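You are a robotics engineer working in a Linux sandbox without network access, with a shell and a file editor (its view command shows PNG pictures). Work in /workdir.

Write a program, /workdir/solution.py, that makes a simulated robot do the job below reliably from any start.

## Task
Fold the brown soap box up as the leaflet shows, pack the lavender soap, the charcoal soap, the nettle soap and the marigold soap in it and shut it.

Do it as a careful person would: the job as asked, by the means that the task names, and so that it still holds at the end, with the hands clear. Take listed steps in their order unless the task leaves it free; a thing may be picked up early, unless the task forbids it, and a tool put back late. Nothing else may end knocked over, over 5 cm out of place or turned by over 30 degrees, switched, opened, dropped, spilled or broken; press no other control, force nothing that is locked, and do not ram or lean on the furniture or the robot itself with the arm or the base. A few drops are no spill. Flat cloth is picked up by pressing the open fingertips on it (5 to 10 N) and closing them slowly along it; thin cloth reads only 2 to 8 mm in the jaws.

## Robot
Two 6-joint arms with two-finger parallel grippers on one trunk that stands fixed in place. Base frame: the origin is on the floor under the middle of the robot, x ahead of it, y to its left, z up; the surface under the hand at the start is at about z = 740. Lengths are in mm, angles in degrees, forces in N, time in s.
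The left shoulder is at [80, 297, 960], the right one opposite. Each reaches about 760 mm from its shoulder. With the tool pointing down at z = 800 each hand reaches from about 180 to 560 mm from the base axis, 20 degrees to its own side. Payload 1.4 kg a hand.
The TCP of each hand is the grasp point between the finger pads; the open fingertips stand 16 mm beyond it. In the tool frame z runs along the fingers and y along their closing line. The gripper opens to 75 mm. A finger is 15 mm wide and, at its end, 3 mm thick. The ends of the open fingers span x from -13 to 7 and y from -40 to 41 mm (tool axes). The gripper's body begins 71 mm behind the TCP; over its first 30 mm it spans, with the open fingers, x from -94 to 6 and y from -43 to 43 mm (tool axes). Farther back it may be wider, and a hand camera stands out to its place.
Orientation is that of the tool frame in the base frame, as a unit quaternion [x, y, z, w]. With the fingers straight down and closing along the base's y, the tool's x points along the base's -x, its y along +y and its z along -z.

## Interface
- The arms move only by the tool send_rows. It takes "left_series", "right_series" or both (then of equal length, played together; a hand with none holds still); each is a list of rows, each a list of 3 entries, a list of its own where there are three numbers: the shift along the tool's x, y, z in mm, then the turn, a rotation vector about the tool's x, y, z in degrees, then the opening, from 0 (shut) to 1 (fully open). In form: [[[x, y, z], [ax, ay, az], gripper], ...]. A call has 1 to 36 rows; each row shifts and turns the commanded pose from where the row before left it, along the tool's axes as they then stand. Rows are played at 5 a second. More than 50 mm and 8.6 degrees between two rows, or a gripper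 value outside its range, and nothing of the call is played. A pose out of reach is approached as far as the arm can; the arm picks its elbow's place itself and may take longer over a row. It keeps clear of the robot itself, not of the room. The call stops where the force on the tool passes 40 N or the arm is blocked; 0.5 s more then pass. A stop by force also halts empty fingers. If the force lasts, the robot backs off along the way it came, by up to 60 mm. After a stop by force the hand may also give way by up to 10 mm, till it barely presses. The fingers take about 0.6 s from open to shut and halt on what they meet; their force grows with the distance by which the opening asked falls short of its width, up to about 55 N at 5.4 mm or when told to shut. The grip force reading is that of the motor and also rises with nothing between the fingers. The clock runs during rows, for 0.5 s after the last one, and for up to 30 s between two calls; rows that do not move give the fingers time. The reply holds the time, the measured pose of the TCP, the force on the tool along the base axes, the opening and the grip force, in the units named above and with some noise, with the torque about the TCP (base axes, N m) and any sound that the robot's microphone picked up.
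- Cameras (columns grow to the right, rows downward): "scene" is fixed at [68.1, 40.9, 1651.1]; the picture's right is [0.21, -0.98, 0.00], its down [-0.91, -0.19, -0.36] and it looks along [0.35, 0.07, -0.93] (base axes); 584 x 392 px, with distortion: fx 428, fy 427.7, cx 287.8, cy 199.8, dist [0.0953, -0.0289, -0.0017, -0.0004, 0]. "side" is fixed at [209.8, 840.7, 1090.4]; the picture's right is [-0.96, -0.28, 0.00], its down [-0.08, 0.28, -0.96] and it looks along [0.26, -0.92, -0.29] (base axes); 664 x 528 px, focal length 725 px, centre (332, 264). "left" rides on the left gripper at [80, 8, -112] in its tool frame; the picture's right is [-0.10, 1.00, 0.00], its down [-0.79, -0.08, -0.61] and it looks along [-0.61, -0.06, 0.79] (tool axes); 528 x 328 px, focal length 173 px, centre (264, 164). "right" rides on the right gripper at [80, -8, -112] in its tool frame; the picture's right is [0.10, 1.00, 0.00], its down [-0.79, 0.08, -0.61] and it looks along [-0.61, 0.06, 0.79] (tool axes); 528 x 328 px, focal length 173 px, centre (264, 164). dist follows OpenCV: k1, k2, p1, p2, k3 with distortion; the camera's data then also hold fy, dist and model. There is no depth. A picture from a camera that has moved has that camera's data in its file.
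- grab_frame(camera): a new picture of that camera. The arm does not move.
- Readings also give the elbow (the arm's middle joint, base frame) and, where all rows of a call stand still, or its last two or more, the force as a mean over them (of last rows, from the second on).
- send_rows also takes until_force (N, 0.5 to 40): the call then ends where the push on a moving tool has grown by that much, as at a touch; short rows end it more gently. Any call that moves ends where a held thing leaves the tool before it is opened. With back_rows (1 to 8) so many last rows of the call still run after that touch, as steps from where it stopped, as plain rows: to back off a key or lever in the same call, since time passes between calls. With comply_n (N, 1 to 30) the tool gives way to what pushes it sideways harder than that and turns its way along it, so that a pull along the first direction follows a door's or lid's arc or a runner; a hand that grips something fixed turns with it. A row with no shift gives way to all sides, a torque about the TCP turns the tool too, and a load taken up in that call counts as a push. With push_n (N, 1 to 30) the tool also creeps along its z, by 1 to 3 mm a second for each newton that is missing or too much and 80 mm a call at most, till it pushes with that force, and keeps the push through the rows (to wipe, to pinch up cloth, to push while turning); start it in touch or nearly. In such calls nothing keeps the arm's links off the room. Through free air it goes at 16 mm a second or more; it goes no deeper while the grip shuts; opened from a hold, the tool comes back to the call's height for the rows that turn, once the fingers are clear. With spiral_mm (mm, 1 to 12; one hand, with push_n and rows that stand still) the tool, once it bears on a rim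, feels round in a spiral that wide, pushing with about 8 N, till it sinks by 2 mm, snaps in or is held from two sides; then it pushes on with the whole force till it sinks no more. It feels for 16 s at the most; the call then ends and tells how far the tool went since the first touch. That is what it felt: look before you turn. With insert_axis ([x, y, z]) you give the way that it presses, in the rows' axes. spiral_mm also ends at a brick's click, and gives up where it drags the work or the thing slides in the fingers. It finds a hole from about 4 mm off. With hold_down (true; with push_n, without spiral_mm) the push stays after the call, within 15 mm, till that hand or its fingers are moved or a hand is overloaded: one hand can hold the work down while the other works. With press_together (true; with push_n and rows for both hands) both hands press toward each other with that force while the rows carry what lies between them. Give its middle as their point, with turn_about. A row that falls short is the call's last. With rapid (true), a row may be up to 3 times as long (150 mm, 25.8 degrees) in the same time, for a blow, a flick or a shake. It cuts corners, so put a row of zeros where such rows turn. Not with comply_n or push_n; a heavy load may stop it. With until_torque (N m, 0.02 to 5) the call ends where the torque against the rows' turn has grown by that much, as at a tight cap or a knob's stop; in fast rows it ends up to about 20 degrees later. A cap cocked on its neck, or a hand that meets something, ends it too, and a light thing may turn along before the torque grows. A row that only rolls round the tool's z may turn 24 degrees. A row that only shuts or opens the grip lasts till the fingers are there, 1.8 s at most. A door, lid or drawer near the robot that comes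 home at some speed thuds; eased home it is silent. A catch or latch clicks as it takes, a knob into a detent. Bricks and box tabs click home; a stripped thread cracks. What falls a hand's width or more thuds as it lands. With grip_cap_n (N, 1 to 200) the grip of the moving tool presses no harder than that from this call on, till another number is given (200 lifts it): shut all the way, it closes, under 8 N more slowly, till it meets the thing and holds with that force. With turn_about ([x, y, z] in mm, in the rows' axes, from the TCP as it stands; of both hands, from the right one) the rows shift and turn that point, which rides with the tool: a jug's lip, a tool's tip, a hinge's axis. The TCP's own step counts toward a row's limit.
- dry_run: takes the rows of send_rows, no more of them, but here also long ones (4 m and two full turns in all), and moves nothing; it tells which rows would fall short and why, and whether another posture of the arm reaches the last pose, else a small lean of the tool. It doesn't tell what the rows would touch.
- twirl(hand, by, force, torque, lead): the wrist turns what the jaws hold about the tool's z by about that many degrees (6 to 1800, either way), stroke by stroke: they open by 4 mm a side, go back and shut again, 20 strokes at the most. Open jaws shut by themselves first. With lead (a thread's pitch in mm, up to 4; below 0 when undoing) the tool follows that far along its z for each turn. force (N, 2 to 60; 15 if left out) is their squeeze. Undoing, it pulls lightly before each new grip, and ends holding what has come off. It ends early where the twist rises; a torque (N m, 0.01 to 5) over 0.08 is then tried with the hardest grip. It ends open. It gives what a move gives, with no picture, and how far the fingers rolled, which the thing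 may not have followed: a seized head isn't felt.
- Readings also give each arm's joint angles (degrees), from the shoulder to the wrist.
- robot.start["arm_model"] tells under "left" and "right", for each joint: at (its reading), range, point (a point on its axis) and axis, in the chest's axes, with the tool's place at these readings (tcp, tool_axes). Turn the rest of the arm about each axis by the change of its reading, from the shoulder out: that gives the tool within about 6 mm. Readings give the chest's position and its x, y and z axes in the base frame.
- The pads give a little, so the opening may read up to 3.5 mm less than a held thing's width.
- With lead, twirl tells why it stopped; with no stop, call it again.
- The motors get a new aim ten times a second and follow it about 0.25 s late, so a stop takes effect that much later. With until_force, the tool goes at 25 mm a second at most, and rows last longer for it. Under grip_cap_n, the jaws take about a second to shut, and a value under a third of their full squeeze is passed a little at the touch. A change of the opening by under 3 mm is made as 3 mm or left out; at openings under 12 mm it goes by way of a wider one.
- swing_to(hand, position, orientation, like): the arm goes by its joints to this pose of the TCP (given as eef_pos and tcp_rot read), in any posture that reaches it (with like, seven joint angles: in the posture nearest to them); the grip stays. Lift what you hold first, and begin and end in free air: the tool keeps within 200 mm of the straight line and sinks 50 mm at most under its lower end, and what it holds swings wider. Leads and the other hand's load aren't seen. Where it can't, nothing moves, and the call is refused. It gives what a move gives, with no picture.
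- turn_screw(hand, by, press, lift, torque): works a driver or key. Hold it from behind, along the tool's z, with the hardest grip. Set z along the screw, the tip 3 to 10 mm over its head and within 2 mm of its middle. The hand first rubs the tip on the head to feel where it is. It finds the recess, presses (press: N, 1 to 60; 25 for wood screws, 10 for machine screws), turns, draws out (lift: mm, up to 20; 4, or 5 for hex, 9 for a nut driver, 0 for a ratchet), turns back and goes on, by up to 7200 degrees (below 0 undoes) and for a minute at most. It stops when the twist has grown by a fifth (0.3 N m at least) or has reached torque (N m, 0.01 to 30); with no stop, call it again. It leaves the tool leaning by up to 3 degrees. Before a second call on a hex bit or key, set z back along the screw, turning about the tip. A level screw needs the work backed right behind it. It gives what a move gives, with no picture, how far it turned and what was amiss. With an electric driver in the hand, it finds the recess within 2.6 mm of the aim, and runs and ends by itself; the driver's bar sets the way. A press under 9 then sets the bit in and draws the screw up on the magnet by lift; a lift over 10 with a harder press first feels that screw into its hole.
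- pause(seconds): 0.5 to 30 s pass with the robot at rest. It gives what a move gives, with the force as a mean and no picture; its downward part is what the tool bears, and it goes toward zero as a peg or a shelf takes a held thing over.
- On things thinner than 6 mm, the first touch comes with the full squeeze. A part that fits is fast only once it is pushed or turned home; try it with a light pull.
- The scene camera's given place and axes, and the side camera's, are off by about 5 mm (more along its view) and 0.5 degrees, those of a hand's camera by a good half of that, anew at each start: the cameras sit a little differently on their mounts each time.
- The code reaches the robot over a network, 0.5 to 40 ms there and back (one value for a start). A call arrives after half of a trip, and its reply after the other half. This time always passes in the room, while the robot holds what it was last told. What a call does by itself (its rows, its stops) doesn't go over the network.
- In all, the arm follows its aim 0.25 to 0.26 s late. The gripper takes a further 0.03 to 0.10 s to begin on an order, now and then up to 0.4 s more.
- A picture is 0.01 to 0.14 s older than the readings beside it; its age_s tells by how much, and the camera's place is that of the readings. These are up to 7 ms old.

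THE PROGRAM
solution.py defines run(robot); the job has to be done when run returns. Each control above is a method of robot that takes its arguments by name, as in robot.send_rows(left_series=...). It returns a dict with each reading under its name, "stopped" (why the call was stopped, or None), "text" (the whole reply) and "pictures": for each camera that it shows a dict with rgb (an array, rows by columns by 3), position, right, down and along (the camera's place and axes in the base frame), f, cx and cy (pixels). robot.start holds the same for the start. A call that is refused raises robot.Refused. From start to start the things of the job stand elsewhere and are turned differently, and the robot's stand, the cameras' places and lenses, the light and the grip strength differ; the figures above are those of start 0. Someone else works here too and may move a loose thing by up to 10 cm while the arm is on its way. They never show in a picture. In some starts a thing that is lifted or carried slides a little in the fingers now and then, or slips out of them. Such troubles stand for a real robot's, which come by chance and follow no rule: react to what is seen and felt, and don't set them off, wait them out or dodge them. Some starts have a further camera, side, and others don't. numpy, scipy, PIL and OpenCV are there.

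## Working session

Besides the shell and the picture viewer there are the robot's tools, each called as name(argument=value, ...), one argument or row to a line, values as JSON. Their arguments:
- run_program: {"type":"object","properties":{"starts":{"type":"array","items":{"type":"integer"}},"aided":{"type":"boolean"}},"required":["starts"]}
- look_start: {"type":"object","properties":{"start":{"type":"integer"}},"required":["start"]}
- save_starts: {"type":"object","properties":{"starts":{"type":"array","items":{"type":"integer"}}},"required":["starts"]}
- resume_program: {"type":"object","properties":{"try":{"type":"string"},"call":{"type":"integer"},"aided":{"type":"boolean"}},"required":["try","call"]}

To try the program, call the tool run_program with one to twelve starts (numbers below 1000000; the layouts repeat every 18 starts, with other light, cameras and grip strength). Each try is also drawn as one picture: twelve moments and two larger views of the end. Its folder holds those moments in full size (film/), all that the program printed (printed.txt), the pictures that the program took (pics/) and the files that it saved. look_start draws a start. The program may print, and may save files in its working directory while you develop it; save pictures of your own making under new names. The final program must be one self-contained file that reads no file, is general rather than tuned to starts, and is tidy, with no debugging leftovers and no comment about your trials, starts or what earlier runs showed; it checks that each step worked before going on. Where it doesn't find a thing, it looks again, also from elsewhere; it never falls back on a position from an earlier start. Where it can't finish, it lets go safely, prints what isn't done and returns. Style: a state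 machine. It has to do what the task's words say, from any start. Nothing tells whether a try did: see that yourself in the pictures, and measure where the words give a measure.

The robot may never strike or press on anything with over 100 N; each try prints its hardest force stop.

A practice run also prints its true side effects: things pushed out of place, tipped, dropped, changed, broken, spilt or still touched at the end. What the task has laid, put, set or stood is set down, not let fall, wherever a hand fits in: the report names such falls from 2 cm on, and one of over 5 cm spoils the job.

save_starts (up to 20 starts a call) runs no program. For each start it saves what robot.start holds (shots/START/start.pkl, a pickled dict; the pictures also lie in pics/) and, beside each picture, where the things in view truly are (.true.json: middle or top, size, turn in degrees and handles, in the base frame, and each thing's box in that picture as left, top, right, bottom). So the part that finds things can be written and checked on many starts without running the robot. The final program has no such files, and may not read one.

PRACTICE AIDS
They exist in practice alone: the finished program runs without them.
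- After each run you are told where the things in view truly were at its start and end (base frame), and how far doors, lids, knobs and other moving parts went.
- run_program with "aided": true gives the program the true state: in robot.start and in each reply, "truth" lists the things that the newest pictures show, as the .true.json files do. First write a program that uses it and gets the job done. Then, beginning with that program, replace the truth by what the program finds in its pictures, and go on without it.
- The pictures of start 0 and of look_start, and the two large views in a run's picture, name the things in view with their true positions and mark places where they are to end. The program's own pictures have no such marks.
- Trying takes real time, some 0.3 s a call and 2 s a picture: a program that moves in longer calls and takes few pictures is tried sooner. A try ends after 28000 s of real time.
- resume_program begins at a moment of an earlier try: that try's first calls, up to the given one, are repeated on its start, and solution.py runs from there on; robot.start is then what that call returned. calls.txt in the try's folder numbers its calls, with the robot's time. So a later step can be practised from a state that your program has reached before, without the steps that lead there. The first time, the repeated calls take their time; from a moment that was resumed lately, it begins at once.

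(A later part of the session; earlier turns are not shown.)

run_program(
  starts=[108,109,110,111,112,113,114,115,116,117,118,119],
  aided=false,
)

```text
start 108: the program ran to its end; ended at 1012 s after 663 calls; force stops 0; side effects: none; picture: runs/100_start108/film.png
truly, at the start (base frame, mm): brown soap box middle [325.0, 96.0, 741.0], turned -82.0 degrees; lavender soap middle [343.0, 277.0, 752.0], turned 17.0 degrees; brown soap box inside top [326.0, 96.0, 743.0], turned -82.0 degrees; charcoal soap middle [444.0, 305.0, 752.0], turned -85.0 degrees; nettle soap middle [276.0, -133.0, 752.0], turned -134.0 degrees; marigold soap middle [426.0, -130.0, 752.0], turned 116.0 degrees; brown soap box left side middle [308.0, 206.0, 741.0], turned to 0.0 degrees (shut 90.0, open 0.0); brown soap box right front ear middle [247.0, -28.0, 741.0], turned to 0.0 degrees (shut 90.0, open 0.0); brown soap box left back ear middle [400.0, 219.0, 741.0], turned to 0.0 degrees (shut 90.0, open 0.0); brown soap box right side middle [341.0, -14.0, 741.0], turned to 0.0 degrees (shut 90.0, open 0.0); brown soap box back wall middle [417.0, 110.0, 741.0], turned to -0.0 degrees (shut 90.0, open 0.0); brown soap box left front ear middle [214.0, 192.0, 741.0], turned to 0.0 degrees (shut 90.0, open 0.0); brown soap box front wall middle [232.0, 82.0, 741.0], turned to -0.0 degrees (shut 90.0, open 0.0); brown soap box wall top middle [209.0, 79.0, 741.0], turned to 0.0 degrees (shut 90.0, open 0.0); brown soap box inner wall middle [187.0, 75.0, 741.0], turned to 0.0 degrees (shut 90.0, open 0.0); brown soap box left lid wing middle [493.0, 224.0, 741.0], turned to 0.0 degrees (shut 90.0, open 0.0)
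truly, at the end (base frame, mm): brown soap box middle [350.0, 64.0, 741.0], turned -91.0 degrees; lavender soap middle [383.0, 115.0, 755.0], turned -88.0 degrees; brown soap box inside top [352.0, 64.0, 743.0], turned -91.0 degrees; charcoal soap middle [323.0, 105.0, 755.0], turned -96.0 degrees; nettle soap middle [390.0, 29.0, 755.0], turned -86.0 degrees; marigold soap middle [326.0, 22.0, 755.0], turned -91.0 degrees; brown soap box left side middle [351.0, 155.0, 761.0], turned to 89.9 degrees (shut 90.0, open 0.0); brown soap box left lid wing middle [355.0, 152.0, 764.0], turned to 87.2 degrees (shut 90.0, open 0.0); gift crate middle [308.0, 500.0, 756.0], turned -90.0 degrees; brown soap box left front ear middle [280.0, 132.0, 761.0], turned to 89.5 degrees (shut 90.0, open 0.0); brown soap box left back ear middle [422.0, 132.0, 761.0], turned to 89.3 degrees (shut 90.0, open 0.0); brown soap box wall top middle [279.0, 65.0, 781.0], turned to 87.1 degrees (shut 90.0, open 0.0); brown soap box lid middle [356.0, 64.0, 778.0], turned to 93.7 degrees (shut 90.0, open 0.0); brown soap box inner wall middle [283.0, 65.0, 762.0], turned to 91.9 degrees (shut 90.0, open 0.0); brown soap box lid flap middle [287.0, 65.0, 761.0], turned to 85.9 degrees (shut 90.0, open 0.0); brown soap box front wall middle [276.0, 65.0, 761.0], turned to 89.2 degrees (shut 90.0, open 0.0)
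truly, parts that move: brown soap box left side turns from 90 (shut) to 0 (open) degrees: 0 at the start, 0 to 153.4 on the way, 89.9 at the end; brown soap box right front ear turns from 90 (shut) to 0 (open) degrees: 0 at the start, -56.7 to 160.7 on the way, 89.5 at the end; brown soap box left back ear turns from 90 (shut) to 0 (open) degrees: 0 at the start, -49.9 to 172.1 on the way, 89.3 at the end; brown soap box right side turns from 90 (shut) to 0 (open) degrees: 0 at the start, 0 to 155.3 on the way, 89.9 at the end; brown soap box back wall turns from 90 (shut) to 0 (open) degrees: -0 at the start, -0.5 to 90.4 on the way, 87.9 at the end; brown soap box left front ear turns from 90 (shut) to 0 (open) degrees: 0 at the start, -49.9 to 158.8 on the way, 89.5 at the end; brown soap box front wall turns from 90 (shut) to 0 (open) degrees: -0 at the start, -0 to 90.9 on the way, 89.2 at the end; brown soap box wall top turns from 90 (shut) to 0 (open) degrees: 0 at the start, 0 to 99.7 on the way, 87.1 at the end
   0 s: surveying
  39 s: clearing
  65 s: clearing
  72 s: turning
  72 s: raising sides
 127 s: raising sides
 182 s: raising sides
 182 s: folding back ears
 200 s: folding back ears
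 241 s: folding back ears
 281 s: folding back ears
 281 s: easing back
 314 s: easing back
 346 s: easing back
 346 s: folding front ears
 368 s: folding front ears
 402 s: folding front ears
 435 s: folding front ears
 435 s: raising front
 512 s: rolling front
 563 s: rolling front
 563 s: seating front
 588 s: packing
 605 s: packing
 636 s: packing
 669 s: packing
 700 s: packing
 734 s: packing
 734 s: folding flap
Trouble: a pose is out of reach
 778 s: folding flap
 778 s: folding wings
 806 s: folding wings
 845 s: folding wings
 888 s: folding wings
 888 s: lowering lid
 921 s: lowering lid
 921 s: tucking
 954 s: tucking
1003 s: tucking
The box is folded, packed and shut.

start 109: the program ran to its end; ended at 1049 s after 689 calls; force stops 1, the hardest at 40 N; side effects: none; picture: runs/100_start109/film.png
truly, at the start (base frame, mm): brown soap box middle [368.0, 81.0, 741.0], turned -100.0 degrees; lavender soap middle [448.0, 278.0, 752.0], turned -114.0 degrees; brown soap box inside top [370.0, 80.0, 743.0], turned -100.0 degrees; charcoal soap middle [551.0, 319.0, 752.0], turned -154.0 degrees; nettle soap middle [460.0, -135.0, 752.0], turned -81.0 degrees; marigold soap middle [356.0, -223.0, 752.0], turned 64.0 degrees; brown soap box left front ear middle [293.0, 206.0, 741.0], turned to 0.0 degrees (shut 90.0, open 0.0); brown soap box left side middle [387.0, 190.0, 741.0], turned to 0.0 degrees (shut 90.0, open 0.0); brown soap box front wall middle [276.0, 96.0, 741.0], turned to -0.0 degrees (shut 90.0, open 0.0); brown soap box wall top middle [253.0, 100.0, 741.0], turned to -0.0 degrees (shut 90.0, open 0.0); brown soap box left back ear middle [479.0, 175.0, 741.0], turned to 0.0 degrees (shut 90.0, open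 0.0); brown soap box inner wall middle [231.0, 104.0, 741.0], turned to -0.0 degrees (shut 90.0, open 0.0); brown soap box right front ear middle [256.0, -13.0, 741.0], turned to 0.0 degrees (shut 90.0, open 0.0); brown soap box right side middle [350.0, -29.0, 741.0], turned to 0.0 degrees (shut 90.0, open 0.0); brown soap box back wall middle [461.0, 65.0, 741.0], turned to -0.0 degrees (shut 90.0, open 0.0); brown soap box right back ear middle [442.0, -44.0, 741.0], turned to 0.0 degrees (shut 90.0, open 0.0)
truly, at the end (base frame, mm): brown soap box middle [348.0, -5.0, 741.0], turned -89.0 degrees; lavender soap middle [383.0, 37.0, 755.0], turned 90.0 degrees; brown soap box inside top [350.0, -5.0, 743.0], turned -89.0 degrees; charcoal soap middle [323.0, 36.0, 755.0], turned 90.0 degrees; nettle soap middle [384.0, -47.0, 755.0], turned 90.0 degrees; marigold soap middle [324.0, -47.0, 755.0], turned 90.0 degrees; gift crate middle [408.0, 500.0, 756.0], turned -90.0 degrees; brown soap box right side middle [349.0, -96.0, 761.0], turned to 89.7 degrees (shut 90.0, open 0.0); brown soap box left side middle [348.0, 87.0, 761.0], turned to 88.8 degrees (shut 90.0, open 0.0); brown soap box right lid wing middle [353.0, -92.0, 766.0], turned to 87.1 degrees (shut 90.0, open 0.0); brown soap box left lid wing middle [352.0, 83.0, 766.0], turned to 86.8 degrees (shut 90.0, open 0.0); brown soap box right front ear middle [278.0, -73.0, 761.0], turned to 89.5 degrees (shut 90.0, open 0.0); brown soap box left front ear middle [277.0, 62.0, 761.0], turned to 89.5 degrees (shut 90.0, open 0.0); brown soap box left back ear middle [419.0, 65.0, 761.0], turned to 89.8 degrees (shut 90.0, open 0.0); brown soap box right back ear middle [420.0, -73.0, 761.0], turned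 to 89.3 degrees (shut 90.0, open 0.0); brown soap box wall top middle [277.0, -5.0, 781.0], turned to 87.4 degrees (shut 90.0, open 0.0)
truly, parts that move: brown soap box left front ear turns from 90 (shut) to 0 (open) degrees: 0 at the start, -29.8 to 160.2 on the way, 89.5 at the end; brown soap box left side turns from 90 (shut) to 0 (open) degrees: 0 at the start, 0 to 147.5 on the way, 88.8 at the end; brown soap box front wall turns from 90 (shut) to 0 (open) degrees: -0 at the start, -0 to 91.3 on the way, 89.2 at the end; brown soap box wall top turns from 90 (shut) to 0 (open) degrees: -0 at the start, -0 to 97.7 on the way, 87.4 at the end; brown soap box left back ear turns from 90 (shut) to 0 (open) degrees: 0 at the start, -29.8 to 172 on the way, 89.8 at the end; brown soap box inner wall turns from 90 (shut) to 0 (open) degrees: -0 at the start, -0.7 to 115.4 on the way, 91.6 at the end; brown soap box right front ear turns from 90 (shut) to 0 (open) degrees: 0 at the start, -72.8 to 160.5 on the way, 89.5 at the end; brown soap box right side turns from 90 (shut) to 0 (open) degrees: 0 at the start, 0 to 159.9 on the way, 89.7 at the end
   0 s: surveying
  40 s: clearing
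  67 s: clearing
  92 s: clearing
 100 s: turning
 100 s: raising sides
Trouble: stopped in row 9 (left hand): the force on the tool passed its limit at 40 N (the readings are from after the stop); the commanded pose is now the measured one
 137 s: raising sides
 191 s: raising sides
 246 s: raising sides
 246 s: folding back ears
 267 s: folding back ears
 309 s: folding back ears
 350 s: folding back ears
 350 s: easing back
 379 s: easing back
 411 s: easing back
 411 s: folding front ears
 432 s: folding front ears
 466 s: folding front ears
 499 s: folding front ears
 499 s: raising front
 573 s: rolling front
 622 s: rolling front
 622 s: seating front
 647 s: packing
 666 s: packing
 698 s: packing
 730 s: packing
 763 s: packing
 795 s: packing
 795 s: folding flap
 836 s: folding flap
 836 s: folding wings
 884 s: folding wings
 931 s: folding wings
 931 s: lowering lid
 963 s: lowering lid
 963 s: tucking
 990 s: tucking
1040 s: tucking
The box is folded, packed and shut.

start 110: the program ran to its end; ended at 1214 s after 817 calls; force stops 1, the hardest at 40 N; side effects: none; picture: runs/100_start110/film.png
truly, at the start (base frame, mm): brown soap box middle [318.0, -109.0, 741.0], turned -71.0 degrees; lavender soap middle [290.0, 72.0, 752.0], turned -9.0 degrees; brown soap box inside top [319.0, -108.0, 743.0], turned -71.0 degrees; charcoal soap middle [511.0, 98.0, 752.0], turned 145.0 degrees; nettle soap middle [332.0, -307.0, 752.0], turned 0.0 degrees; marigold soap middle [507.0, -338.0, 752.0], turned -117.0 degrees; brown soap box left side middle [282.0, -3.0, 741.0], turned to 0.0 degrees (shut 90.0, open 0.0); brown soap box right side middle [353.0, -214.0, 741.0], turned to 0.0 degrees (shut 90.0, open 0.0);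 brown soap box right front ear middle [263.0, -244.0, 741.0], turned to 0.0 degrees (shut 90.0, open 0.0); brown soap box left front ear middle [192.0, -34.0, 742.0], turned to -0.0 degrees (shut 90.0, open 0.0); brown soap box left back ear middle [370.0, 26.0, 741.0], turned to 0.0 degrees (shut 90.0, open 0.0); brown soap box front wall middle [229.0, -139.0, 741.0], turned to -0.0 degrees (shut 90.0, open 0.0); brown soap box right back ear middle [441.0, -184.0, 741.0], turned to 0.0 degrees (shut 90.0, open 0.0); brown soap box wall top middle [207.0, -146.0, 741.0], turned to 0.0 degrees (shut 90.0, open 0.0); brown soap box back wall middle [406.0, -79.0, 741.0], turned to 0.0 degrees (shut 90.0, open 0.0); brown soap box inner wall middle [186.0, -153.0, 741.0], turned to 0.0 degrees (shut 90.0, open 0.0)
truly, at the end (base frame, mm): brown soap box middle [349.0, -70.0, 741.0], turned -90.0 degrees; lavender soap middle [384.0, -26.0, 755.0], turned -90.0 degrees; brown soap box inside top [351.0, -70.0, 743.0], turned -90.0 degrees; charcoal soap middle [325.0, -28.0, 755.0], turned 90.0 degrees; nettle soap middle [381.0, -112.0, 755.0], turned 89.0 degrees; marigold soap middle [320.0, -110.0, 755.0], turned -92.0 degrees; gift crate middle [358.0, 300.0, 756.0], turned -90.0 degrees; brown soap box right lid wing middle [353.0, -158.0, 767.0], turned to 87.0 degrees (shut 90.0, open 0.0); brown soap box right side middle [349.0, -162.0, 761.0], turned to 89.3 degrees (shut 90.0, open 0.0); brown soap box right front ear middle [278.0, -138.0, 761.0], turned to 89.5 degrees (shut 90.0, open 0.0); brown soap box right back ear middle [420.0, -140.0, 761.0], turned to 89.2 degrees (shut 90.0, open 0.0); brown soap box wall top middle [278.0, -70.0, 781.0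], turned to 85.6 degrees (shut 90.0, open 0.0); brown soap box lid flap middle [286.0, -70.0, 767.0], turned to 86.7 degrees (shut 90.0, open 0.0); brown soap box lid middle [356.0, -70.0, 782.0], turned to 92.3 degrees (shut 90.0, open 0.0); brown soap box inner wall middle [282.0, -70.0, 762.0], turned to 93.4 degrees (shut 90.0, open 0.0); brown soap box front wall middle [275.0, -70.0, 761.0], turned to 89.2 degrees (shut 90.0, open 0.0)
truly, parts that move: brown soap box left side turns from 90 (shut) to 0 (open) degrees: 0 at the start, -0.1 to 160.2 on the way, 88.8 at the end; brown soap box right side turns from 90 (shut) to 0 (open) degrees: 0 at the start, 0 to 149.2 on the way, 89.3 at the end; brown soap box right front ear turns from 90 (shut) to 0 (open) degrees: 0 at the start, -35.6 to 161.8 on the way, 89.5 at the end; brown soap box left front ear turns from 90 (shut) to 0 (open) degrees: -0 at the start, -74 to 162.1 on the way, 89.5 at the end; brown soap box left back ear turns from 90 (shut) to 0 (open) degrees: 0 at the start, -74.1 to 172 on the way, 89.4 at the end; brown soap box front wall turns from 90 (shut) to 0 (open) degrees: -0 at the start, -0 to 91.6 on the way, 89.2 at the end; brown soap box right back ear turns from 90 (shut) to 0 (open) degrees: 0 at the start, -35.6 to 172.1 on the way, 89.2 at the end; brown soap box wall top turns from 90 (shut) to 0 (open) degrees: 0 at the start, 0 to 97.3 on the way, 85.6 at the end
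   0 s: surveying
  48 s: clearing
  73 s: clearing
  99 s: clearing
 105 s: turning
 125 s: turning
 125 s: raising sides
 164 s: raising sides
 206 s: raising sides
 247 s: raising sides
Trouble: stopped in row 10 (left hand): the force on the tool passed its limit at 40 N (the readings are from after the stop); the commanded pose is now the measured one
 285 s: raising sides
 338 s: raising sides
 393 s: raising sides
 393 s: folding back ears
 412 s: folding back ears
 452 s: folding back ears
 494 s: folding back ears
 494 s: easing back
 522 s: easing back
 555 s: easing back
 555 s: folding front ears
 574 s: folding front ears
 606 s: folding front ears
 639 s: folding front ears
 639 s: raising front
 718 s: rolling front
 766 s: rolling front
 766 s: seating front
 797 s: packing
 817 s: packing
 854 s: packing
 889 s: packing
 923 s: packing
 956 s: packing
 956 s: folding flap
 997 s: folding flap
 997 s: folding wings
1044 s: folding wings
1089 s: folding wings
1089 s: lowering lid
1122 s: lowering lid
1122 s: tucking
1148 s: tucking
1201 s: tucking
The box is folded, packed and shut.

start 111: the program ran to its end; ended at 610 s after 531 calls; force stops 0; side effects: none; picture: runs/100_start111/film.png
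truly, at the start (base frame, mm): brown soap box middle [341.0, -75.0, 741.0], turned -67.0 degrees; lavender soap middle [303.0, 152.0, 752.0], turned 151.0 degrees; brown soap box inside top [343.0, -74.0, 743.0], turned -67.0 degrees; charcoal soap middle [425.0, 133.0, 752.0], turned 111.0 degrees; nettle soap middle [539.0, -260.0, 752.0], turned -41.0 degrees; marigold soap middle [306.0, -329.0, 752.0], turned 45.0 degrees; brown soap box left side middle [299.0, 28.0, 741.0], turned to -0.0 degrees (shut 90.0, open 0.0); brown soap box left back ear middle [385.0, 63.0, 741.0], turned to 0.0 degrees (shut 90.0, open 0.0); brown soap box right front ear middle [296.0, -214.0, 741.0], turned to 0.0 degrees (shut 90.0, open 0.0); brown soap box right side middle [384.0, -178.0, 741.0], turned to 0.0 degrees (shut 90.0, open 0.0); brown soap box left front ear middle [211.0, -9.0, 741.0], turned to 0.0 degrees (shut 90.0, open 0.0); brown soap box left lid wing middle [473.0, 90.0, 741.0], turned to 0.0 degrees (shut 90.0, open 0.0); brown soap box back wall middle [428.0, -39.0, 741.0], turned to 0.0 degrees (shut 90.0, open 0.0); brown soap box right back ear middle [470.0, -142.0, 741.0], turned to 0.0 degrees (shut 90.0, open 0.0); brown soap box front wall middle [255.0, -111.0, 741.0], turned to 0.0 degrees (shut 90.0, open 0.0); brown soap box lid middle [510.0, -5.0, 741.0], turned to -0.0 degrees (shut 90.0, open 0.0)
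truly, at the end (base frame, mm): brown soap box middle [341.0, -75.0, 741.0], turned -67.0 degrees; lavender soap middle [452.0, 224.0, 752.0], turned 180.0 degrees; brown soap box inside top [343.0, -74.0, 743.0], turned -67.0 degrees; charcoal soap middle [410.0, 133.0, 752.0], turned 106.0 degrees; nettle soap middle [539.0, -260.0, 752.0], turned -41.0 degrees; marigold soap middle [306.0, -329.0, 752.0], turned 45.0 degrees; gift crate middle [306.0, 355.0, 756.0], turned -88.0 degrees; brown soap box right front ear middle [296.0, -214.0, 741.0], turned to 0.0 degrees (shut 90.0, open 0.0); brown soap box right side middle [384.0, -178.0, 741.0], turned to 0.0 degrees (shut 90.0, open 0.0); brown soap box inner wall middle [213.0, -128.0, 741.0], turned to 0.0 degrees (shut 90.0, open 0.0); brown soap box wall top middle [234.0, -120.0, 741.0], turned to 0.0 degrees (shut 90.0, open 0.0); brown soap box front wall middle [255.0, -111.0, 741.0], turned to 0.0 degrees (shut 90.0, open 0.0); brown soap box right back ear middle [470.0, -142.0, 741.0], turned to 0.0 degrees (shut 90.0, open 0.0); brown soap box left back ear middle [385.0, 63.0, 741.0], turned to 0.0 degrees (shut 90.0, open 0.0); brown soap box left side middle [299.0, 28.0, 741.0], turned to -0.0 degrees (shut 90.0, open 0.0); brown soap box left lid wing middle [473.0, 90.0, 741.0], turned to 0.0 degrees (shut 90.0, open 0.0)
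truly, parts that move: brown soap box left side turns from 90 (shut) to 0 (open) degrees: -0 at the start, -0 to -0 on the way, -0 at the end; brown soap box left back ear turns from 90 (shut) to 0 (open) degrees: 0 at the start, 0 to 0 on the way, 0 at the end; brown soap box right front ear turns from 90 (shut) to 0 (open) degrees: 0 at the start, 0 to 0 on the way, 0 at the end; brown soap box right side turns from 90 (shut) to 0 (open) degrees: 0 at the start, 0 to 0 on the way, 0 at the end; brown soap box left front ear turns from 90 (shut) to 0 (open) degrees: 0 at the start, 0 to 0 on the way, 0 at the end; brown soap box left lid wing turns from 90 (shut) to 0 (open) degrees: 0 at the start, 0 to 0 on the way, 0 at the end; brown soap box back wall turns from 90 (shut) to 0 (open) degrees: 0 at the start, 0 to 0 on the way, 0 at the end; brown soap box right back ear turns from 90 (shut) to 0 (open) degrees: 0 at the start, 0 to 0 on the way, 0 at the end
   0 s: surveying
  39 s: clearing
  64 s: clearing
  95 s: clearing
 127 s: clearing
 162 s: clearing
 191 s: clearing
 222 s: clearing
 253 s: clearing
 285 s: clearing
 317 s: clearing
 352 s: clearing
 384 s: clearing
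 416 s: clearing
 449 s: clearing
 481 s: clearing
 514 s: clearing
 544 s: clearing
 575 s: clearing
Not done: clearing, turning, raising sides, folding back ears, easing back, folding front ears, raising front, rolling front, seating front, packing, folding flap, folding wings, lowering lid, tucking

start 112: the program ran to its end; ended at 1145 s after 743 calls; force stops 1, the hardest at 40 N; side effects: none; picture: runs/100_start112/film.png
truly, at the start (base frame, mm): brown soap box middle [309.0, -66.0, 741.0], turned -86.0 degrees; lavender soap middle [281.0, 218.0, 752.0], turned 128.0 degrees; brown soap box inside top [311.0, -66.0, 743.0], turned -86.0 degrees; charcoal soap middle [523.0, 231.0, 752.0], turned 121.0 degrees; nettle soap middle [302.0, -234.0, 752.0], turned -14.0 degrees; marigold soap middle [414.0, -312.0, 752.0], turned 98.0 degrees; brown soap box right side middle [318.0, -177.0, 741.0], turned to 0.0 degrees (shut 90.0, open 0.0); brown soap box right back ear middle [410.0, -170.0, 741.0], turned to 0.0 degrees (shut 90.0, open 0.0); brown soap box right front ear middle [223.0, -184.0, 741.0], turned to 0.0 degrees (shut 90.0, open 0.0); brown soap box left side middle [301.0, 45.0, 741.0], turned to 0.0 degrees (shut 90.0, open 0.0); brown soap box left back ear middle [394.0, 51.0, 741.0], turned to 0.0 degrees (shut 90.0, open 0.0); brown soap box left front ear middle [207.0, 37.0, 741.0], turned to 0.0 degrees (shut 90.0, open 0.0); brown soap box back wall middle [403.0, -59.0, 741.0], turned to -0.0 degrees (shut 90.0, open 0.0); brown soap box front wall middle [216.0, -73.0, 741.0], turned to -0.0 degrees (shut 90.0, open 0.0); brown soap box right lid wing middle [501.0, -154.0, 741.0], turned to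 0.0 degrees (shut 90.0, open 0.0); brown soap box wall top middle [193.0, -75.0, 741.0], turned to 0.0 degrees (shut 90.0, open 0.0)
truly, at the end (base frame, mm): brown soap box middle [343.0, 1.0, 741.0], turned -90.0 degrees; lavender soap middle [380.0, 45.0, 755.0], turned 90.0 degrees; brown soap box inside top [345.0, 1.0, 743.0], turned -90.0 degrees; charcoal soap middle [320.0, 46.0, 755.0], turned 90.0 degrees; nettle soap middle [379.0, -43.0, 755.0], turned 89.0 degrees; marigold soap middle [319.0, -46.0, 755.0], turned -91.0 degrees; gift crate middle [308.0, 400.0, 756.0], turned -90.0 degrees; brown soap box left lid wing middle [348.0, 89.0, 769.0], turned to 87.2 degrees (shut 90.0, open 0.0); brown soap box left side middle [344.0, 93.0, 761.0], turned to 90.0 degrees (shut 90.0, open 0.0); brown soap box right lid wing middle [347.0, -86.0, 769.0], turned to 87.1 degrees (shut 90.0, open 0.0); brown soap box right side middle [342.0, -90.0, 761.0], turned to 89.9 degrees (shut 90.0, open 0.0); brown soap box left front ear middle [273.0, 69.0, 761.0], turned to 89.5 degrees (shut 90.0, open 0.0); brown soap box right front ear middle [272.0, -65.0, 761.0], turned to 89.5 degrees (shut 90.0, open 0.0); brown soap box left back ear middle [415.0, 70.0, 761.0], turned to 89.3 degrees (shut 90.0, open 0.0); brown soap box right back ear middle [413.0, -68.0, 761.0], turned to 89.3 degrees (shut 90.0, open 0.0); brown soap box wall top middle [272.0, 2.0, 781.0], turned to 88.6 degrees (shut 90.0, open 0.0)
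truly, parts that move: brown soap box right side turns from 90 (shut) to 0 (open) degrees: 0 at the start, 0 to 151.2 on the way, 89.9 at the end; brown soap box right back ear turns from 90 (shut) to 0 (open) degrees: 0 at the start, -42.8 to 172.1 on the way, 89.3 at the end; brown soap box right front ear turns from 90 (shut) to 0 (open) degrees: 0 at the start, -42.9 to 163.1 on the way, 89.5 at the end; brown soap box left side turns from 90 (shut) to 0 (open) degrees: 0 at the start, 0 to 154.9 on the way, 90 at the end; brown soap box left back ear turns from 90 (shut) to 0 (open) degrees: 0 at the start, -55 to 172 on the way, 89.3 at the end; brown soap box left front ear turns from 90 (shut) to 0 (open) degrees: 0 at the start, -55 to 163.2 on the way, 89.5 at the end; brown soap box back wall turns from 90 (shut) to 0 (open) degrees: -0 at the start, -0.4 to 87.2 on the way, 86.6 at the end; brown soap box front wall turns from 90 (shut) to 0 (open) degrees: -0 at the start, -11.4 to 91.1 on the way, 89.2 at the end
   0 s: surveying
  39 s: clearing
  64 s: clearing
  72 s: turning
  72 s: raising sides
 112 s: raising sides
 159 s: raising sides
Trouble: stopped in row 10 (left hand): the force on the tool passed its limit at 40 N (the readings are from after the stop); the commanded pose is now the measured one
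 198 s: raising sides
 232 s: raising sides
 287 s: raising sides
 287 s: folding back ears
 307 s: folding back ears
 348 s: folding back ears
 389 s: folding back ears
 389 s: easing back
 420 s: easing back
 438 s: easing back
 467 s: easing back
 499 s: easing back
 499 s: folding front ears
 521 s: folding front ears
 553 s: folding front ears
 587 s: folding front ears
 587 s: raising front
 660 s: rolling front
 712 s: rolling front
 712 s: seating front
 739 s: packing
 757 s: packing
 791 s: packing
 822 s: packing
 854 s: packing
 891 s: packing
 891 s: folding flap
 933 s: folding flap
 933 s: folding wings
 980 s: folding wings
1025 s: folding wings
1025 s: lowering lid
1058 s: lowering lid
1058 s: tucking
1085 s: tucking
1136 s: tucking
The box is folded, packed and shut.

start 113: the program ran to its end; ended at 1880 s after 1479 calls; force stops 1, the hardest at 40 N; side effects: none; picture: runs/100_start113/film.png
truly, at the start (base frame, mm): brown soap box middle [433.0, -65.0, 741.0], turned -79.0 degrees; lavender soap middle [446.0, 182.0, 752.0], turned -111.0 degrees; brown soap box inside top [434.0, -65.0, 743.0], turned -79.0 degrees; charcoal soap middle [672.0, 162.0, 752.0], turned 88.0 degrees; nettle soap middle [460.0, -405.0, 752.0], turned 157.0 degrees; marigold soap middle [561.0, -290.0, 752.0], turned -128.0 degrees; brown soap box left front ear middle [318.0, 25.0, 741.0], turned to 0.0 degrees (shut 90.0, open 0.0); brown soap box inner wall middle [296.0, -92.0, 741.0], turned to 0.0 degrees (shut 90.0, open 0.0); brown soap box wall top middle [318.0, -88.0, 741.0], turned to 0.0 degrees (shut 90.0, open 0.0); brown soap box front wall middle [341.0, -84.0, 741.0], turned to -0.0 degrees (shut 90.0, open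 0.0); brown soap box left side middle [411.0, 44.0, 741.0], turned to 0.0 degrees (shut 90.0, open 0.0); brown soap box left back ear middle [502.0, 61.0, 741.0], turned to 0.0 degrees (shut 90.0, open 0.0); brown soap box right front ear middle [361.0, -193.0, 741.0], turned to 0.0 degrees (shut 90.0, open 0.0); brown soap box back wall middle [525.0, -47.0, 741.0], turned to -0.0 degrees (shut 90.0, open 0.0); brown soap box right side middle [454.0, -174.0, 741.0], turned to 0.0 degrees (shut 90.0, open 0.0); brown soap box left lid wing middle [594.0, 70.0, 741.0], turned to 0.0 degrees (shut 90.0, open 0.0)
truly, at the end (base frame, mm): brown soap box middle [360.0, -10.0, 741.0], turned -91.0 degrees; lavender soap middle [398.0, 33.0, 755.0], turned 89.0 degrees; brown soap box inside top [362.0, -10.0, 743.0], turned -91.0 degrees; charcoal soap middle [276.0, 195.0, 752.0], turned 0.0 degrees; nettle soap middle [460.0, -405.0, 752.0], turned 157.0 degrees; marigold soap middle [561.0, -290.0, 752.0], turned -128.0 degrees; gift crate middle [458.0, 350.0, 756.0], turned -90.0 degrees; brown soap box right side middle [359.0, -102.0, 761.0], turned to 89.6 degrees (shut 90.0, open 0.0); brown soap box right front ear middle [288.0, -77.0, 761.0], turned to 89.5 degrees (shut 90.0, open 0.0); brown soap box left side middle [361.0, 82.0, 761.0], turned to 88.5 degrees (shut 90.0, open 0.0); brown soap box left front ear middle [290.0, 58.0, 762.0], turned to 89.5 degrees (shut 90.0, open 0.0); brown soap box right back ear middle [429.0, -80.0, 761.0], turned to 93.9 degrees (shut 90.0, open 0.0); brown soap box right lid wing middle [528.0, -113.0, 798.0], turned to 7.6 degrees (shut 90.0, open 0.0); brown soap box left back ear middle [433.0, 59.0, 761.0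], turned to 86.7 degrees (shut 90.0, open 0.0); brown soap box wall top middle [289.0, -9.0, 781.0], turned to 80.5 degrees (shut 90.0, open 0.0); brown soap box inner wall middle [293.0, -9.0, 763.0], turned to 98.3 degrees (shut 90.0, open 0.0)
truly, parts that move: brown soap box left front ear turns from 90 (shut) to 0 (open) degrees: 0 at the start, -78.6 to 158.1 on the way, 89.5 at the end; brown soap box inner wall turns from 90 (shut) to 0 (open) degrees: 0 at the start, -6.8 to 120.3 on the way, 98.3 at the end; brown soap box wall top turns from 90 (shut) to 0 (open) degrees: 0 at the start, -0.4 to 96.2 on the way, 80.5 at the end; brown soap box front wall turns from 90 (shut) to 0 (open) degrees: -0 at the start, -0.1 to 91.3 on the way, 89.3 at the end; brown soap box left side turns from 90 (shut) to 0 (open) degrees: 0 at the start, 0 to 160.9 on the way, 88.5 at the end; brown soap box left back ear turns from 90 (shut) to 0 (open) degrees: 0 at the start, -78.5 to 172 on the way, 86.7 at the end; brown soap box right front ear turns from 90 (shut) to 0 (open) degrees: 0 at the start, -26.2 to 161 on the way, 89.5 at the end; brown soap box back wall turns from 90 (shut) to 0 (open) degrees: -0 at the start, -0.5 to 85.6 on the way, 30.3 at the end
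   0 s: surveying
  40 s: clearing
  53 s: turning
  53 s: raising sides
 107 s: raising sides
Trouble: stopped in row 11 (right hand): the force on the tool passed its limit at 40 N (the readings are from after the stop); the commanded pose is now the measured one
 148 s: raising sides
 204 s: raising sides
 204 s: folding back ears
 226 s: folding back ears
 266 s: folding back ears
 308 s: folding back ears
 308 s: easing back
 337 s: easing back
 370 s: easing back
 370 s: folding front ears
 392 s: folding front ears
 426 s: folding front ears
 460 s: folding front ears
 460 s: raising front
 496 s: raising front
 576 s: rolling front
Trouble: the inner wall does not go down
 620 s: rolling front
Trouble: no card between the fingers
 668 s: rolling front
Trouble: the inner wall does not go down
 712 s: rolling front
 734 s: rolling front
Trouble: the inner wall does not go down
 776 s: rolling front
Trouble: the inner wall does not go down
 820 s: rolling front
Trouble: the inner wall does not go down
 864 s: rolling front
 889 s: rolling front
Trouble: the inner wall does not go down
 929 s: rolling front
Trouble: the inner wall does not go down
 973 s: rolling front
1028 s: rolling front
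1028 s: seating front
1057 s: packing
1076 s: packing
1108 s: packing
1140 s: packing
Trouble: not all soaps are to be seen
1192 s: packing
Trouble: not all soaps are to be seen
1242 s: packing
Trouble: not all soaps are to be seen
1295 s: packing
Trouble: not all soaps are to be seen
1344 s: packing
Trouble: not all soaps are to be seen
1392 s: packing
Trouble: not all soaps are to be seen
1440 s: packing
Trouble: not all soaps are to be seen
1488 s: packing
Trouble: not all soaps are to be seen
1535 s: packing
Trouble: not all soaps are to be seen
1582 s: packing
Trouble: not all soaps are to be seen
1631 s: packing
Trouble: not all soaps are to be seen
1680 s: packing
Trouble: not all soaps are to be seen
1728 s: packing
Trouble: not all soaps are to be seen
1777 s: packing
Trouble: not all soaps are to be seen
1828 s: packing
Trouble: not all soaps are to be seen
Not done: packing, folding flap, folding wings, lowering lid, tucking

start 114: the program ran to its end; ended at 1113 s after 730 calls; force stops 0; side effects: none; picture: runs/100_start114/film.png
truly, at the start (base frame, mm): brown soap box middle [381.0, -82.0, 741.0], turned -84.0 degrees; lavender soap middle [304.0, 191.0, 752.0], turned 119.0 degrees; brown soap box inside top [383.0, -81.0, 743.0], turned -84.0 degrees; charcoal soap middle [579.0, 151.0, 752.0], turned -146.0 degrees; nettle soap middle [301.0, -306.0, 752.0], turned 77.0 degrees; marigold soap middle [401.0, -291.0, 752.0], turned 10.0 degrees; brown soap box right front ear middle [299.0, -202.0, 741.0], turned to 0.0 degrees (shut 90.0, open 0.0); brown soap box right side middle [393.0, -192.0, 741.0], turned to 0.0 degrees (shut 90.0, open 0.0); brown soap box front wall middle [288.0, -92.0, 741.0], turned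 to -0.0 degrees (shut 90.0, open 0.0); brown soap box left front ear middle [274.0, 18.0, 741.0], turned to 0.0 degrees (shut 90.0, open 0.0); brown soap box wall top middle [265.0, -95.0, 741.0], turned to 0.0 degrees (shut 90.0, open 0.0); brown soap box inner wall middle [243.0, -97.0, 741.0], turned to 0.0 degrees (shut 90.0, open 0.0); brown soap box right back ear middle [486.0, -181.0, 741.0], turned to 0.0 degrees (shut 90.0, open 0.0); brown soap box left side middle [368.0, 29.0, 741.0], turned to 0.0 degrees (shut 90.0, open 0.0); brown soap box back wall middle [474.0, -71.0, 741.0], turned to -0.0 degrees (shut 90.0, open 0.0); brown soap box left back ear middle [461.0, 39.0, 741.0], turned to 0.0 degrees (shut 90.0, open 0.0)
truly, at the end (base frame, mm): brown soap box middle [354.0, -78.0, 741.0], turned -90.0 degrees; lavender soap middle [391.0, -38.0, 755.0], turned 91.0 degrees; brown soap box inside top [355.0, -78.0, 743.0], turned -90.0 degrees; charcoal soap middle [327.0, -33.0, 755.0], turned 90.0 degrees; nettle soap middle [388.0, -123.0, 755.0], turned 90.0 degrees; marigold soap middle [327.0, -124.0, 755.0], turned 90.0 degrees; gift crate middle [408.0, 350.0, 756.0], turned -90.0 degrees; brown soap box right side middle [354.0, -170.0, 761.0], turned to 89.8 degrees (shut 90.0, open 0.0); brown soap box right lid wing middle [359.0, -166.0, 764.0], turned to 87.1 degrees (shut 90.0, open 0.0); brown soap box right front ear middle [283.0, -146.0, 761.0], turned to 89.5 degrees (shut 90.0, open 0.0); brown soap box right back ear middle [425.0, -147.0, 761.0], turned to 89.3 degrees (shut 90.0, open 0.0); brown soap box wall top middle [283.0, -79.0, 781.0], turned to 86.7 degrees (shut 90.0, open 0.0); brown soap box inner wall middle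 [287.0, -79.0, 762.0], turned to 92.2 degrees (shut 90.0, open 0.0); brown soap box lid middle [360.0, -78.0, 778.0], turned to 94.1 degrees (shut 90.0, open 0.0); brown soap box front wall middle [279.0, -79.0, 761.0], turned to 89.2 degrees (shut 90.0, open 0.0); brown soap box lid flap middle [291.0, -79.0, 761.0], turned to 85.5 degrees (shut 90.0, open 0.0)
truly, parts that move: brown soap box right front ear turns from 90 (shut) to 0 (open) degrees: 0 at the start, -27.2 to 161.3 on the way, 89.5 at the end; brown soap box right side turns from 90 (shut) to 0 (open) degrees: 0 at the start, 0 to 146.6 on the way, 89.8 at the end; brown soap box front wall turns from 90 (shut) to 0 (open) degrees: -0 at the start, -0 to 91.2 on the way, 89.2 at the end; brown soap box left front ear turns from 90 (shut) to 0 (open) degrees: 0 at the start, -43.3 to 163 on the way, 89.5 at the end; brown soap box wall top turns from 90 (shut) to 0 (open) degrees: 0 at the start, -0.5 to 98.5 on the way, 86.7 at the end; brown soap box inner wall turns from 90 (shut) to 0 (open) degrees: 0 at the start, -0.9 to 119.9 on the way, 92.2 at the end; brown soap box right back ear turns from 90 (shut) to 0 (open) degrees: 0 at the start, -27.2 to 172.1 on the way, 89.3 at the end; brown soap box left side turns from 90 (shut) to 0 (open) degrees: 0 at the start, 0 to 151.4 on the way, 89.9 at the end
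   0 s: surveying
  51 s: clearing
  58 s: turning
  58 s: raising sides
 113 s: raising sides
 170 s: raising sides
 170 s: folding back ears
 191 s: folding back ears
 232 s: folding back ears
 274 s: folding back ears
 274 s: easing back
 305 s: easing back
 323 s: easing back
 352 s: easing back
 386 s: easing back
 386 s: folding front ears
 407 s: folding front ears
 439 s: folding front ears
 475 s: folding front ears
 475 s: raising front
 510 s: raising front
 587 s: rolling front
 637 s: rolling front
 637 s: seating front
 663 s: packing
 681 s: packing
 715 s: packing
 751 s: packing
Trouble: the nettle soap is not in the fingers
 781 s: packing
 818 s: packing
 851 s: packing
 851 s: folding flap
 891 s: folding flap
 891 s: folding wings
 942 s: folding wings
 990 s: folding wings
 990 s: lowering lid
1023 s: lowering lid
1023 s: tucking
1053 s: tucking
1103 s: tucking
The box is folded, packed and shut.

start 115: the program ran to its end; ended at 1186 s after 846 calls; force stops 1, the hardest at 40 N; side effects: none; picture: runs/100_start115/film.png
truly, at the start (base frame, mm): brown soap box middle [480.0, 54.0, 741.0], turned -174.0 degrees; lavender soap middle [309.0, 242.0, 752.0], turned -157.0 degrees; brown soap box inside top [480.0, 53.0, 743.0], turned -174.0 degrees; charcoal soap middle [455.0, 288.0, 752.0], turned -12.0 degrees; nettle soap middle [211.0, -300.0, 752.0], turned 32.0 degrees; marigold soap middle [367.0, -282.0, 752.0], turned 99.0 degrees; brown soap box right lid wing middle [398.0, -140.0, 741.0], turned to 0.0 degrees (shut 90.0, open 0.0); gift crate middle [308.0, 450.0, 756.0], turned -90.0 degrees; brown soap box right back ear middle [379.0, -50.0, 741.0], turned to 0.0 degrees (shut 90.0, open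 0.0); brown soap box lid middle [498.0, -127.0, 741.0], turned to 0.0 degrees (shut 90.0, open 0.0); brown soap box lid flap middle [507.0, -211.0, 741.0], turned to 0.0 degrees (shut 90.0, open 0.0); brown soap box back wall middle [489.0, -39.0, 741.0], turned to -0.0 degrees (shut 90.0, open 0.0); brown soap box right side middle [369.0, 43.0, 741.0], turned to 0.0 degrees (shut 90.0, open 0.0); brown soap box left lid wing middle [600.0, -119.0, 741.0], turned to 0.0 degrees (shut 90.0, open 0.0); brown soap box left back ear middle [599.0, -27.0, 741.0], turned to 0.0 degrees (shut 90.0, open 0.0); brown soap box right front ear middle [359.0, 137.0, 741.0], turned to 0.0 degrees (shut 90.0, open 0.0)
truly, at the end (base frame, mm): brown soap box middle [355.0, 0.0, 741.0], turned -88.0 degrees; lavender soap middle [385.0, 44.0, 755.0], turned 94.0 degrees; brown soap box inside top [357.0, 0.0, 743.0], turned -88.0 degrees; charcoal soap middle [327.0, 40.0, 755.0], turned -87.0 degrees; nettle soap middle [390.0, -39.0, 755.0], turned 93.0 degrees; marigold soap middle [325.0, -41.0, 755.0], turned -80.0 degrees; gift crate middle [308.0, 450.0, 756.0], turned -90.0 degrees; brown soap box left lid wing middle [356.0, 88.0, 769.0], turned to 87.1 degrees (shut 90.0, open 0.0); brown soap box left side middle [351.0, 91.0, 761.0], turned to 89.7 degrees (shut 90.0, open 0.0); brown soap box right lid wing middle [363.0, -88.0, 769.0], turned to 86.9 degrees (shut 90.0, open 0.0); brown soap box right side middle [359.0, -92.0, 761.0], turned to 89.3 degrees (shut 90.0, open 0.0); brown soap box left front ear middle [282.0, 64.0, 761.0], turned to 89.5 degrees (shut 90.0, open 0.0); brown soap box right front ear middle [287.0, -71.0, 761.0], turned to 89.5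 degrees (shut 90.0, open 0.0); brown soap box left back ear middle [423.0, 72.0, 761.0], turned to 89.2 degrees (shut 90.0, open 0.0); brown soap box right back ear middle [429.0, -67.0, 761.0], turned to 89.2 degrees (shut 90.0, open 0.0); brown soap box wall top middle [284.0, -3.0, 781.0], turned to 87.9 degrees (shut 90.0, open 0.0)
truly, parts that move: brown soap box right lid wing turns from 90 (shut) to 0 (open) degrees: 0 at the start, -0.8 to 112.8 on the way, 86.9 at the end; brown soap box right back ear turns from 90 (shut) to 0 (open) degrees: 0 at the start, -47.7 to 172.1 on the way, 89.2 at the end; brown soap box lid turns from 90 (shut) to 0 (open) degrees: 0 at the start, -1 to 91 on the way, 91 at the end; brown soap box lid flap turns from 90 (shut) to 0 (open) degrees: 0 at the start, -9.2 to 122.7 on the way, 87.5 at the end; brown soap box back wall turns from 90 (shut) to 0 (open) degrees: -0 at the start, -0 to 87.5 on the way, 85.6 at the end; brown soap box right side turns from 90 (shut) to 0 (open) degrees: 0 at the start, -0.1 to 152.7 on the way, 89.3 at the end; brown soap box left lid wing turns from 90 (shut) to 0 (open) degrees: 0 at the start, -0.5 to 109.3 on the way, 87.1 at the end; brown soap box left back ear turns from 90 (shut) to 0 (open) degrees: 0 at the start, -48.5 to 172 on the way, 89.2 at the end
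   0 s: surveying
  40 s: clearing
  69 s: clearing
  95 s: clearing
 102 s: turning
 126 s: turning
 153 s: turning
Trouble: a pose is out of reach
 183 s: turning
 205 s: turning
 205 s: raising sides
Trouble: stopped in row 9 (left hand): the force on the tool passed its limit at 40 N (the readings are from after the stop); the commanded pose is now the measured one
 242 s: raising sides
 295 s: raising sides
 349 s: raising sides
 349 s: folding back ears
 391 s: folding back ears
 433 s: folding back ears
 433 s: easing back
 463 s: easing back
 496 s: easing back
 496 s: folding front ears
 517 s: folding front ears
 550 s: folding front ears
 584 s: folding front ears
 584 s: raising front
 659 s: rolling front
 710 s: rolling front
 710 s: seating front
 738 s: packing
 757 s: packing
 792 s: packing
 827 s: packing
Trouble: the nettle soap cannot be reached
 839 s: packing
Trouble: the nettle soap cannot be reached
 851 s: packing
Trouble: the nettle soap cannot be reached
 864 s: packing
 894 s: packing
 927 s: packing
 961 s: packing
 961 s: folding flap
1003 s: folding flap
1003 s: folding wings
1050 s: folding wings
1092 s: folding wings
1092 s: lowering lid
1122 s: lowering lid
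1122 s: tucking
1176 s: tucking
The box is folded, packed and shut.

start 116: the program ran to its end; ended at 1126 s after 738 calls; force stops 0; side effects: none; picture: runs/100_start116/film.png
truly, at the start (base frame, mm): brown soap box middle [430.0, -37.0, 741.0], turned -90.0 degrees; lavender soap middle [280.0, 205.0, 752.0], turned -60.0 degrees; brown soap box inside top [432.0, -37.0, 743.0], turned -90.0 degrees; charcoal soap middle [502.0, 205.0, 752.0], turned 122.0 degrees; nettle soap middle [463.0, -238.0, 752.0], turned 69.0 degrees; marigold soap middle [357.0, -229.0, 752.0], turned 113.0 degrees; brown soap box right front ear middle [335.0, -148.0, 741.0], turned to 0.0 degrees (shut 90.0, open 0.0); brown soap box inner wall middle [291.0, -37.0, 741.0], turned to 0.0 degrees (shut 90.0, open 0.0); brown soap box wall top middle [313.0, -37.0, 741.0], turned to 0.0 degrees (shut 90.0, open 0.0); brown soap box left front ear middle [335.0, 74.0, 741.0], turned to 0.0 degrees (shut 90.0, open 0.0); brown soap box front wall middle [336.0, -37.0, 741.0], turned to -0.0 degrees (shut 90.0, open 0.0); brown soap box right side middle [430.0, -148.0, 741.0], turned to 0.0 degrees (shut 90.0, open 0.0); brown soap box left side middle [430.0, 74.0, 741.0], turned to 0.0 degrees (shut 90.0, open 0.0); brown soap box right back ear middle [523.0, -148.0, 741.0], turned to 0.0 degrees (shut 90.0, open 0.0); brown soap box left back ear middle [523.0, 74.0, 741.0], turned to 0.0 degrees (shut 90.0, open 0.0); brown soap box back wall middle [524.0, -37.0, 741.0], turned to -0.0 degrees (shut 90.0, open 0.0)
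truly, at the end (base frame, mm): brown soap box middle [350.0, -20.0, 741.0], turned -90.0 degrees; lavender soap middle [387.0, 21.0, 755.0], turned -89.0 degrees; brown soap box inside top [352.0, -20.0, 743.0], turned -90.0 degrees; charcoal soap middle [328.0, 24.0, 755.0], turned 90.0 degrees; nettle soap middle [384.0, -68.0, 755.0], turned 90.0 degrees; marigold soap middle [322.0, -66.0, 755.0], turned -90.0 degrees; gift crate middle [408.0, 400.0, 756.0], turned -90.0 degrees; brown soap box right side middle [351.0, -112.0, 761.0], turned to 89.6 degrees (shut 90.0, open 0.0); brown soap box right lid wing middle [355.0, -108.0, 767.0], turned to 87.0 degrees (shut 90.0, open 0.0); brown soap box right front ear middle [280.0, -88.0, 761.0], turned to 89.5 degrees (shut 90.0, open 0.0); brown soap box left side middle [350.0, 71.0, 761.0], turned to 89.9 degrees (shut 90.0, open 0.0); brown soap box left lid wing middle [355.0, 67.0, 767.0], turned to 87.1 degrees (shut 90.0, open 0.0); brown soap box right back ear middle [422.0, -90.0, 761.0], turned to 89.2 degrees (shut 90.0, open 0.0); brown soap box left front ear middle [279.0, 47.0, 761.0], turned to 89.5 degrees (shut 90.0, open 0.0); brown soap box wall top middle [279.0, -21.0, 781.0], turned to 87.3 degrees (shut 90.0, open 0.0); brown soap box lid flap middle [288.0, -21.0, 767.0], turned to 86.4 degrees (shut 90.0, open 0.0)
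truly, parts that move: brown soap box right front ear turns from 90 (shut) to 0 (open) degrees: 0 at the start, -48.4 to 159.1 on the way, 89.5 at the end; brown soap box inner wall turns from 90 (shut) to 0 (open) degrees: 0 at the start, -2.8 to 117 on the way, 91.7 at the end; brown soap box wall top turns from 90 (shut) to 0 (open) degrees: 0 at the start, -0.2 to 101.1 on the way, 87.3 at the end; brown soap box left front ear turns from 90 (shut) to 0 (open) degrees: 0 at the start, -77 to 160.4 on the way, 89.5 at the end; brown soap box front wall turns from 90 (shut) to 0 (open) degrees: -0 at the start, -0 to 91.4 on the way, 89.2 at the end; brown soap box right side turns from 90 (shut) to 0 (open) degrees: 0 at the start, 0 to 152.9 on the way, 89.6 at the end; brown soap box left side turns from 90 (shut) to 0 (open) degrees: 0 at the start, 0 to 160.6 on the way, 89.9 at the end; brown soap box right back ear turns from 90 (shut) to 0 (open) degrees: 0 at the start, -48.4 to 172.1 on the way, 89.2 at the end
   0 s: surveying
  39 s: clearing
  69 s: clearing
  76 s: turning
  76 s: raising sides
 124 s: raising sides
 180 s: raising sides
 235 s: raising sides
 235 s: folding back ears
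 254 s: folding back ears
 294 s: folding back ears
 336 s: folding back ears
 336 s: easing back
 365 s: easing back
 385 s: easing back
 414 s: easing back
 447 s: easing back
 447 s: folding front ears
 468 s: folding front ears
 502 s: folding front ears
 536 s: folding front ears
 536 s: raising front
 570 s: raising front
 648 s: rolling front
 696 s: rolling front
 696 s: seating front
 725 s: packing
 743 s: packing
 773 s: packing
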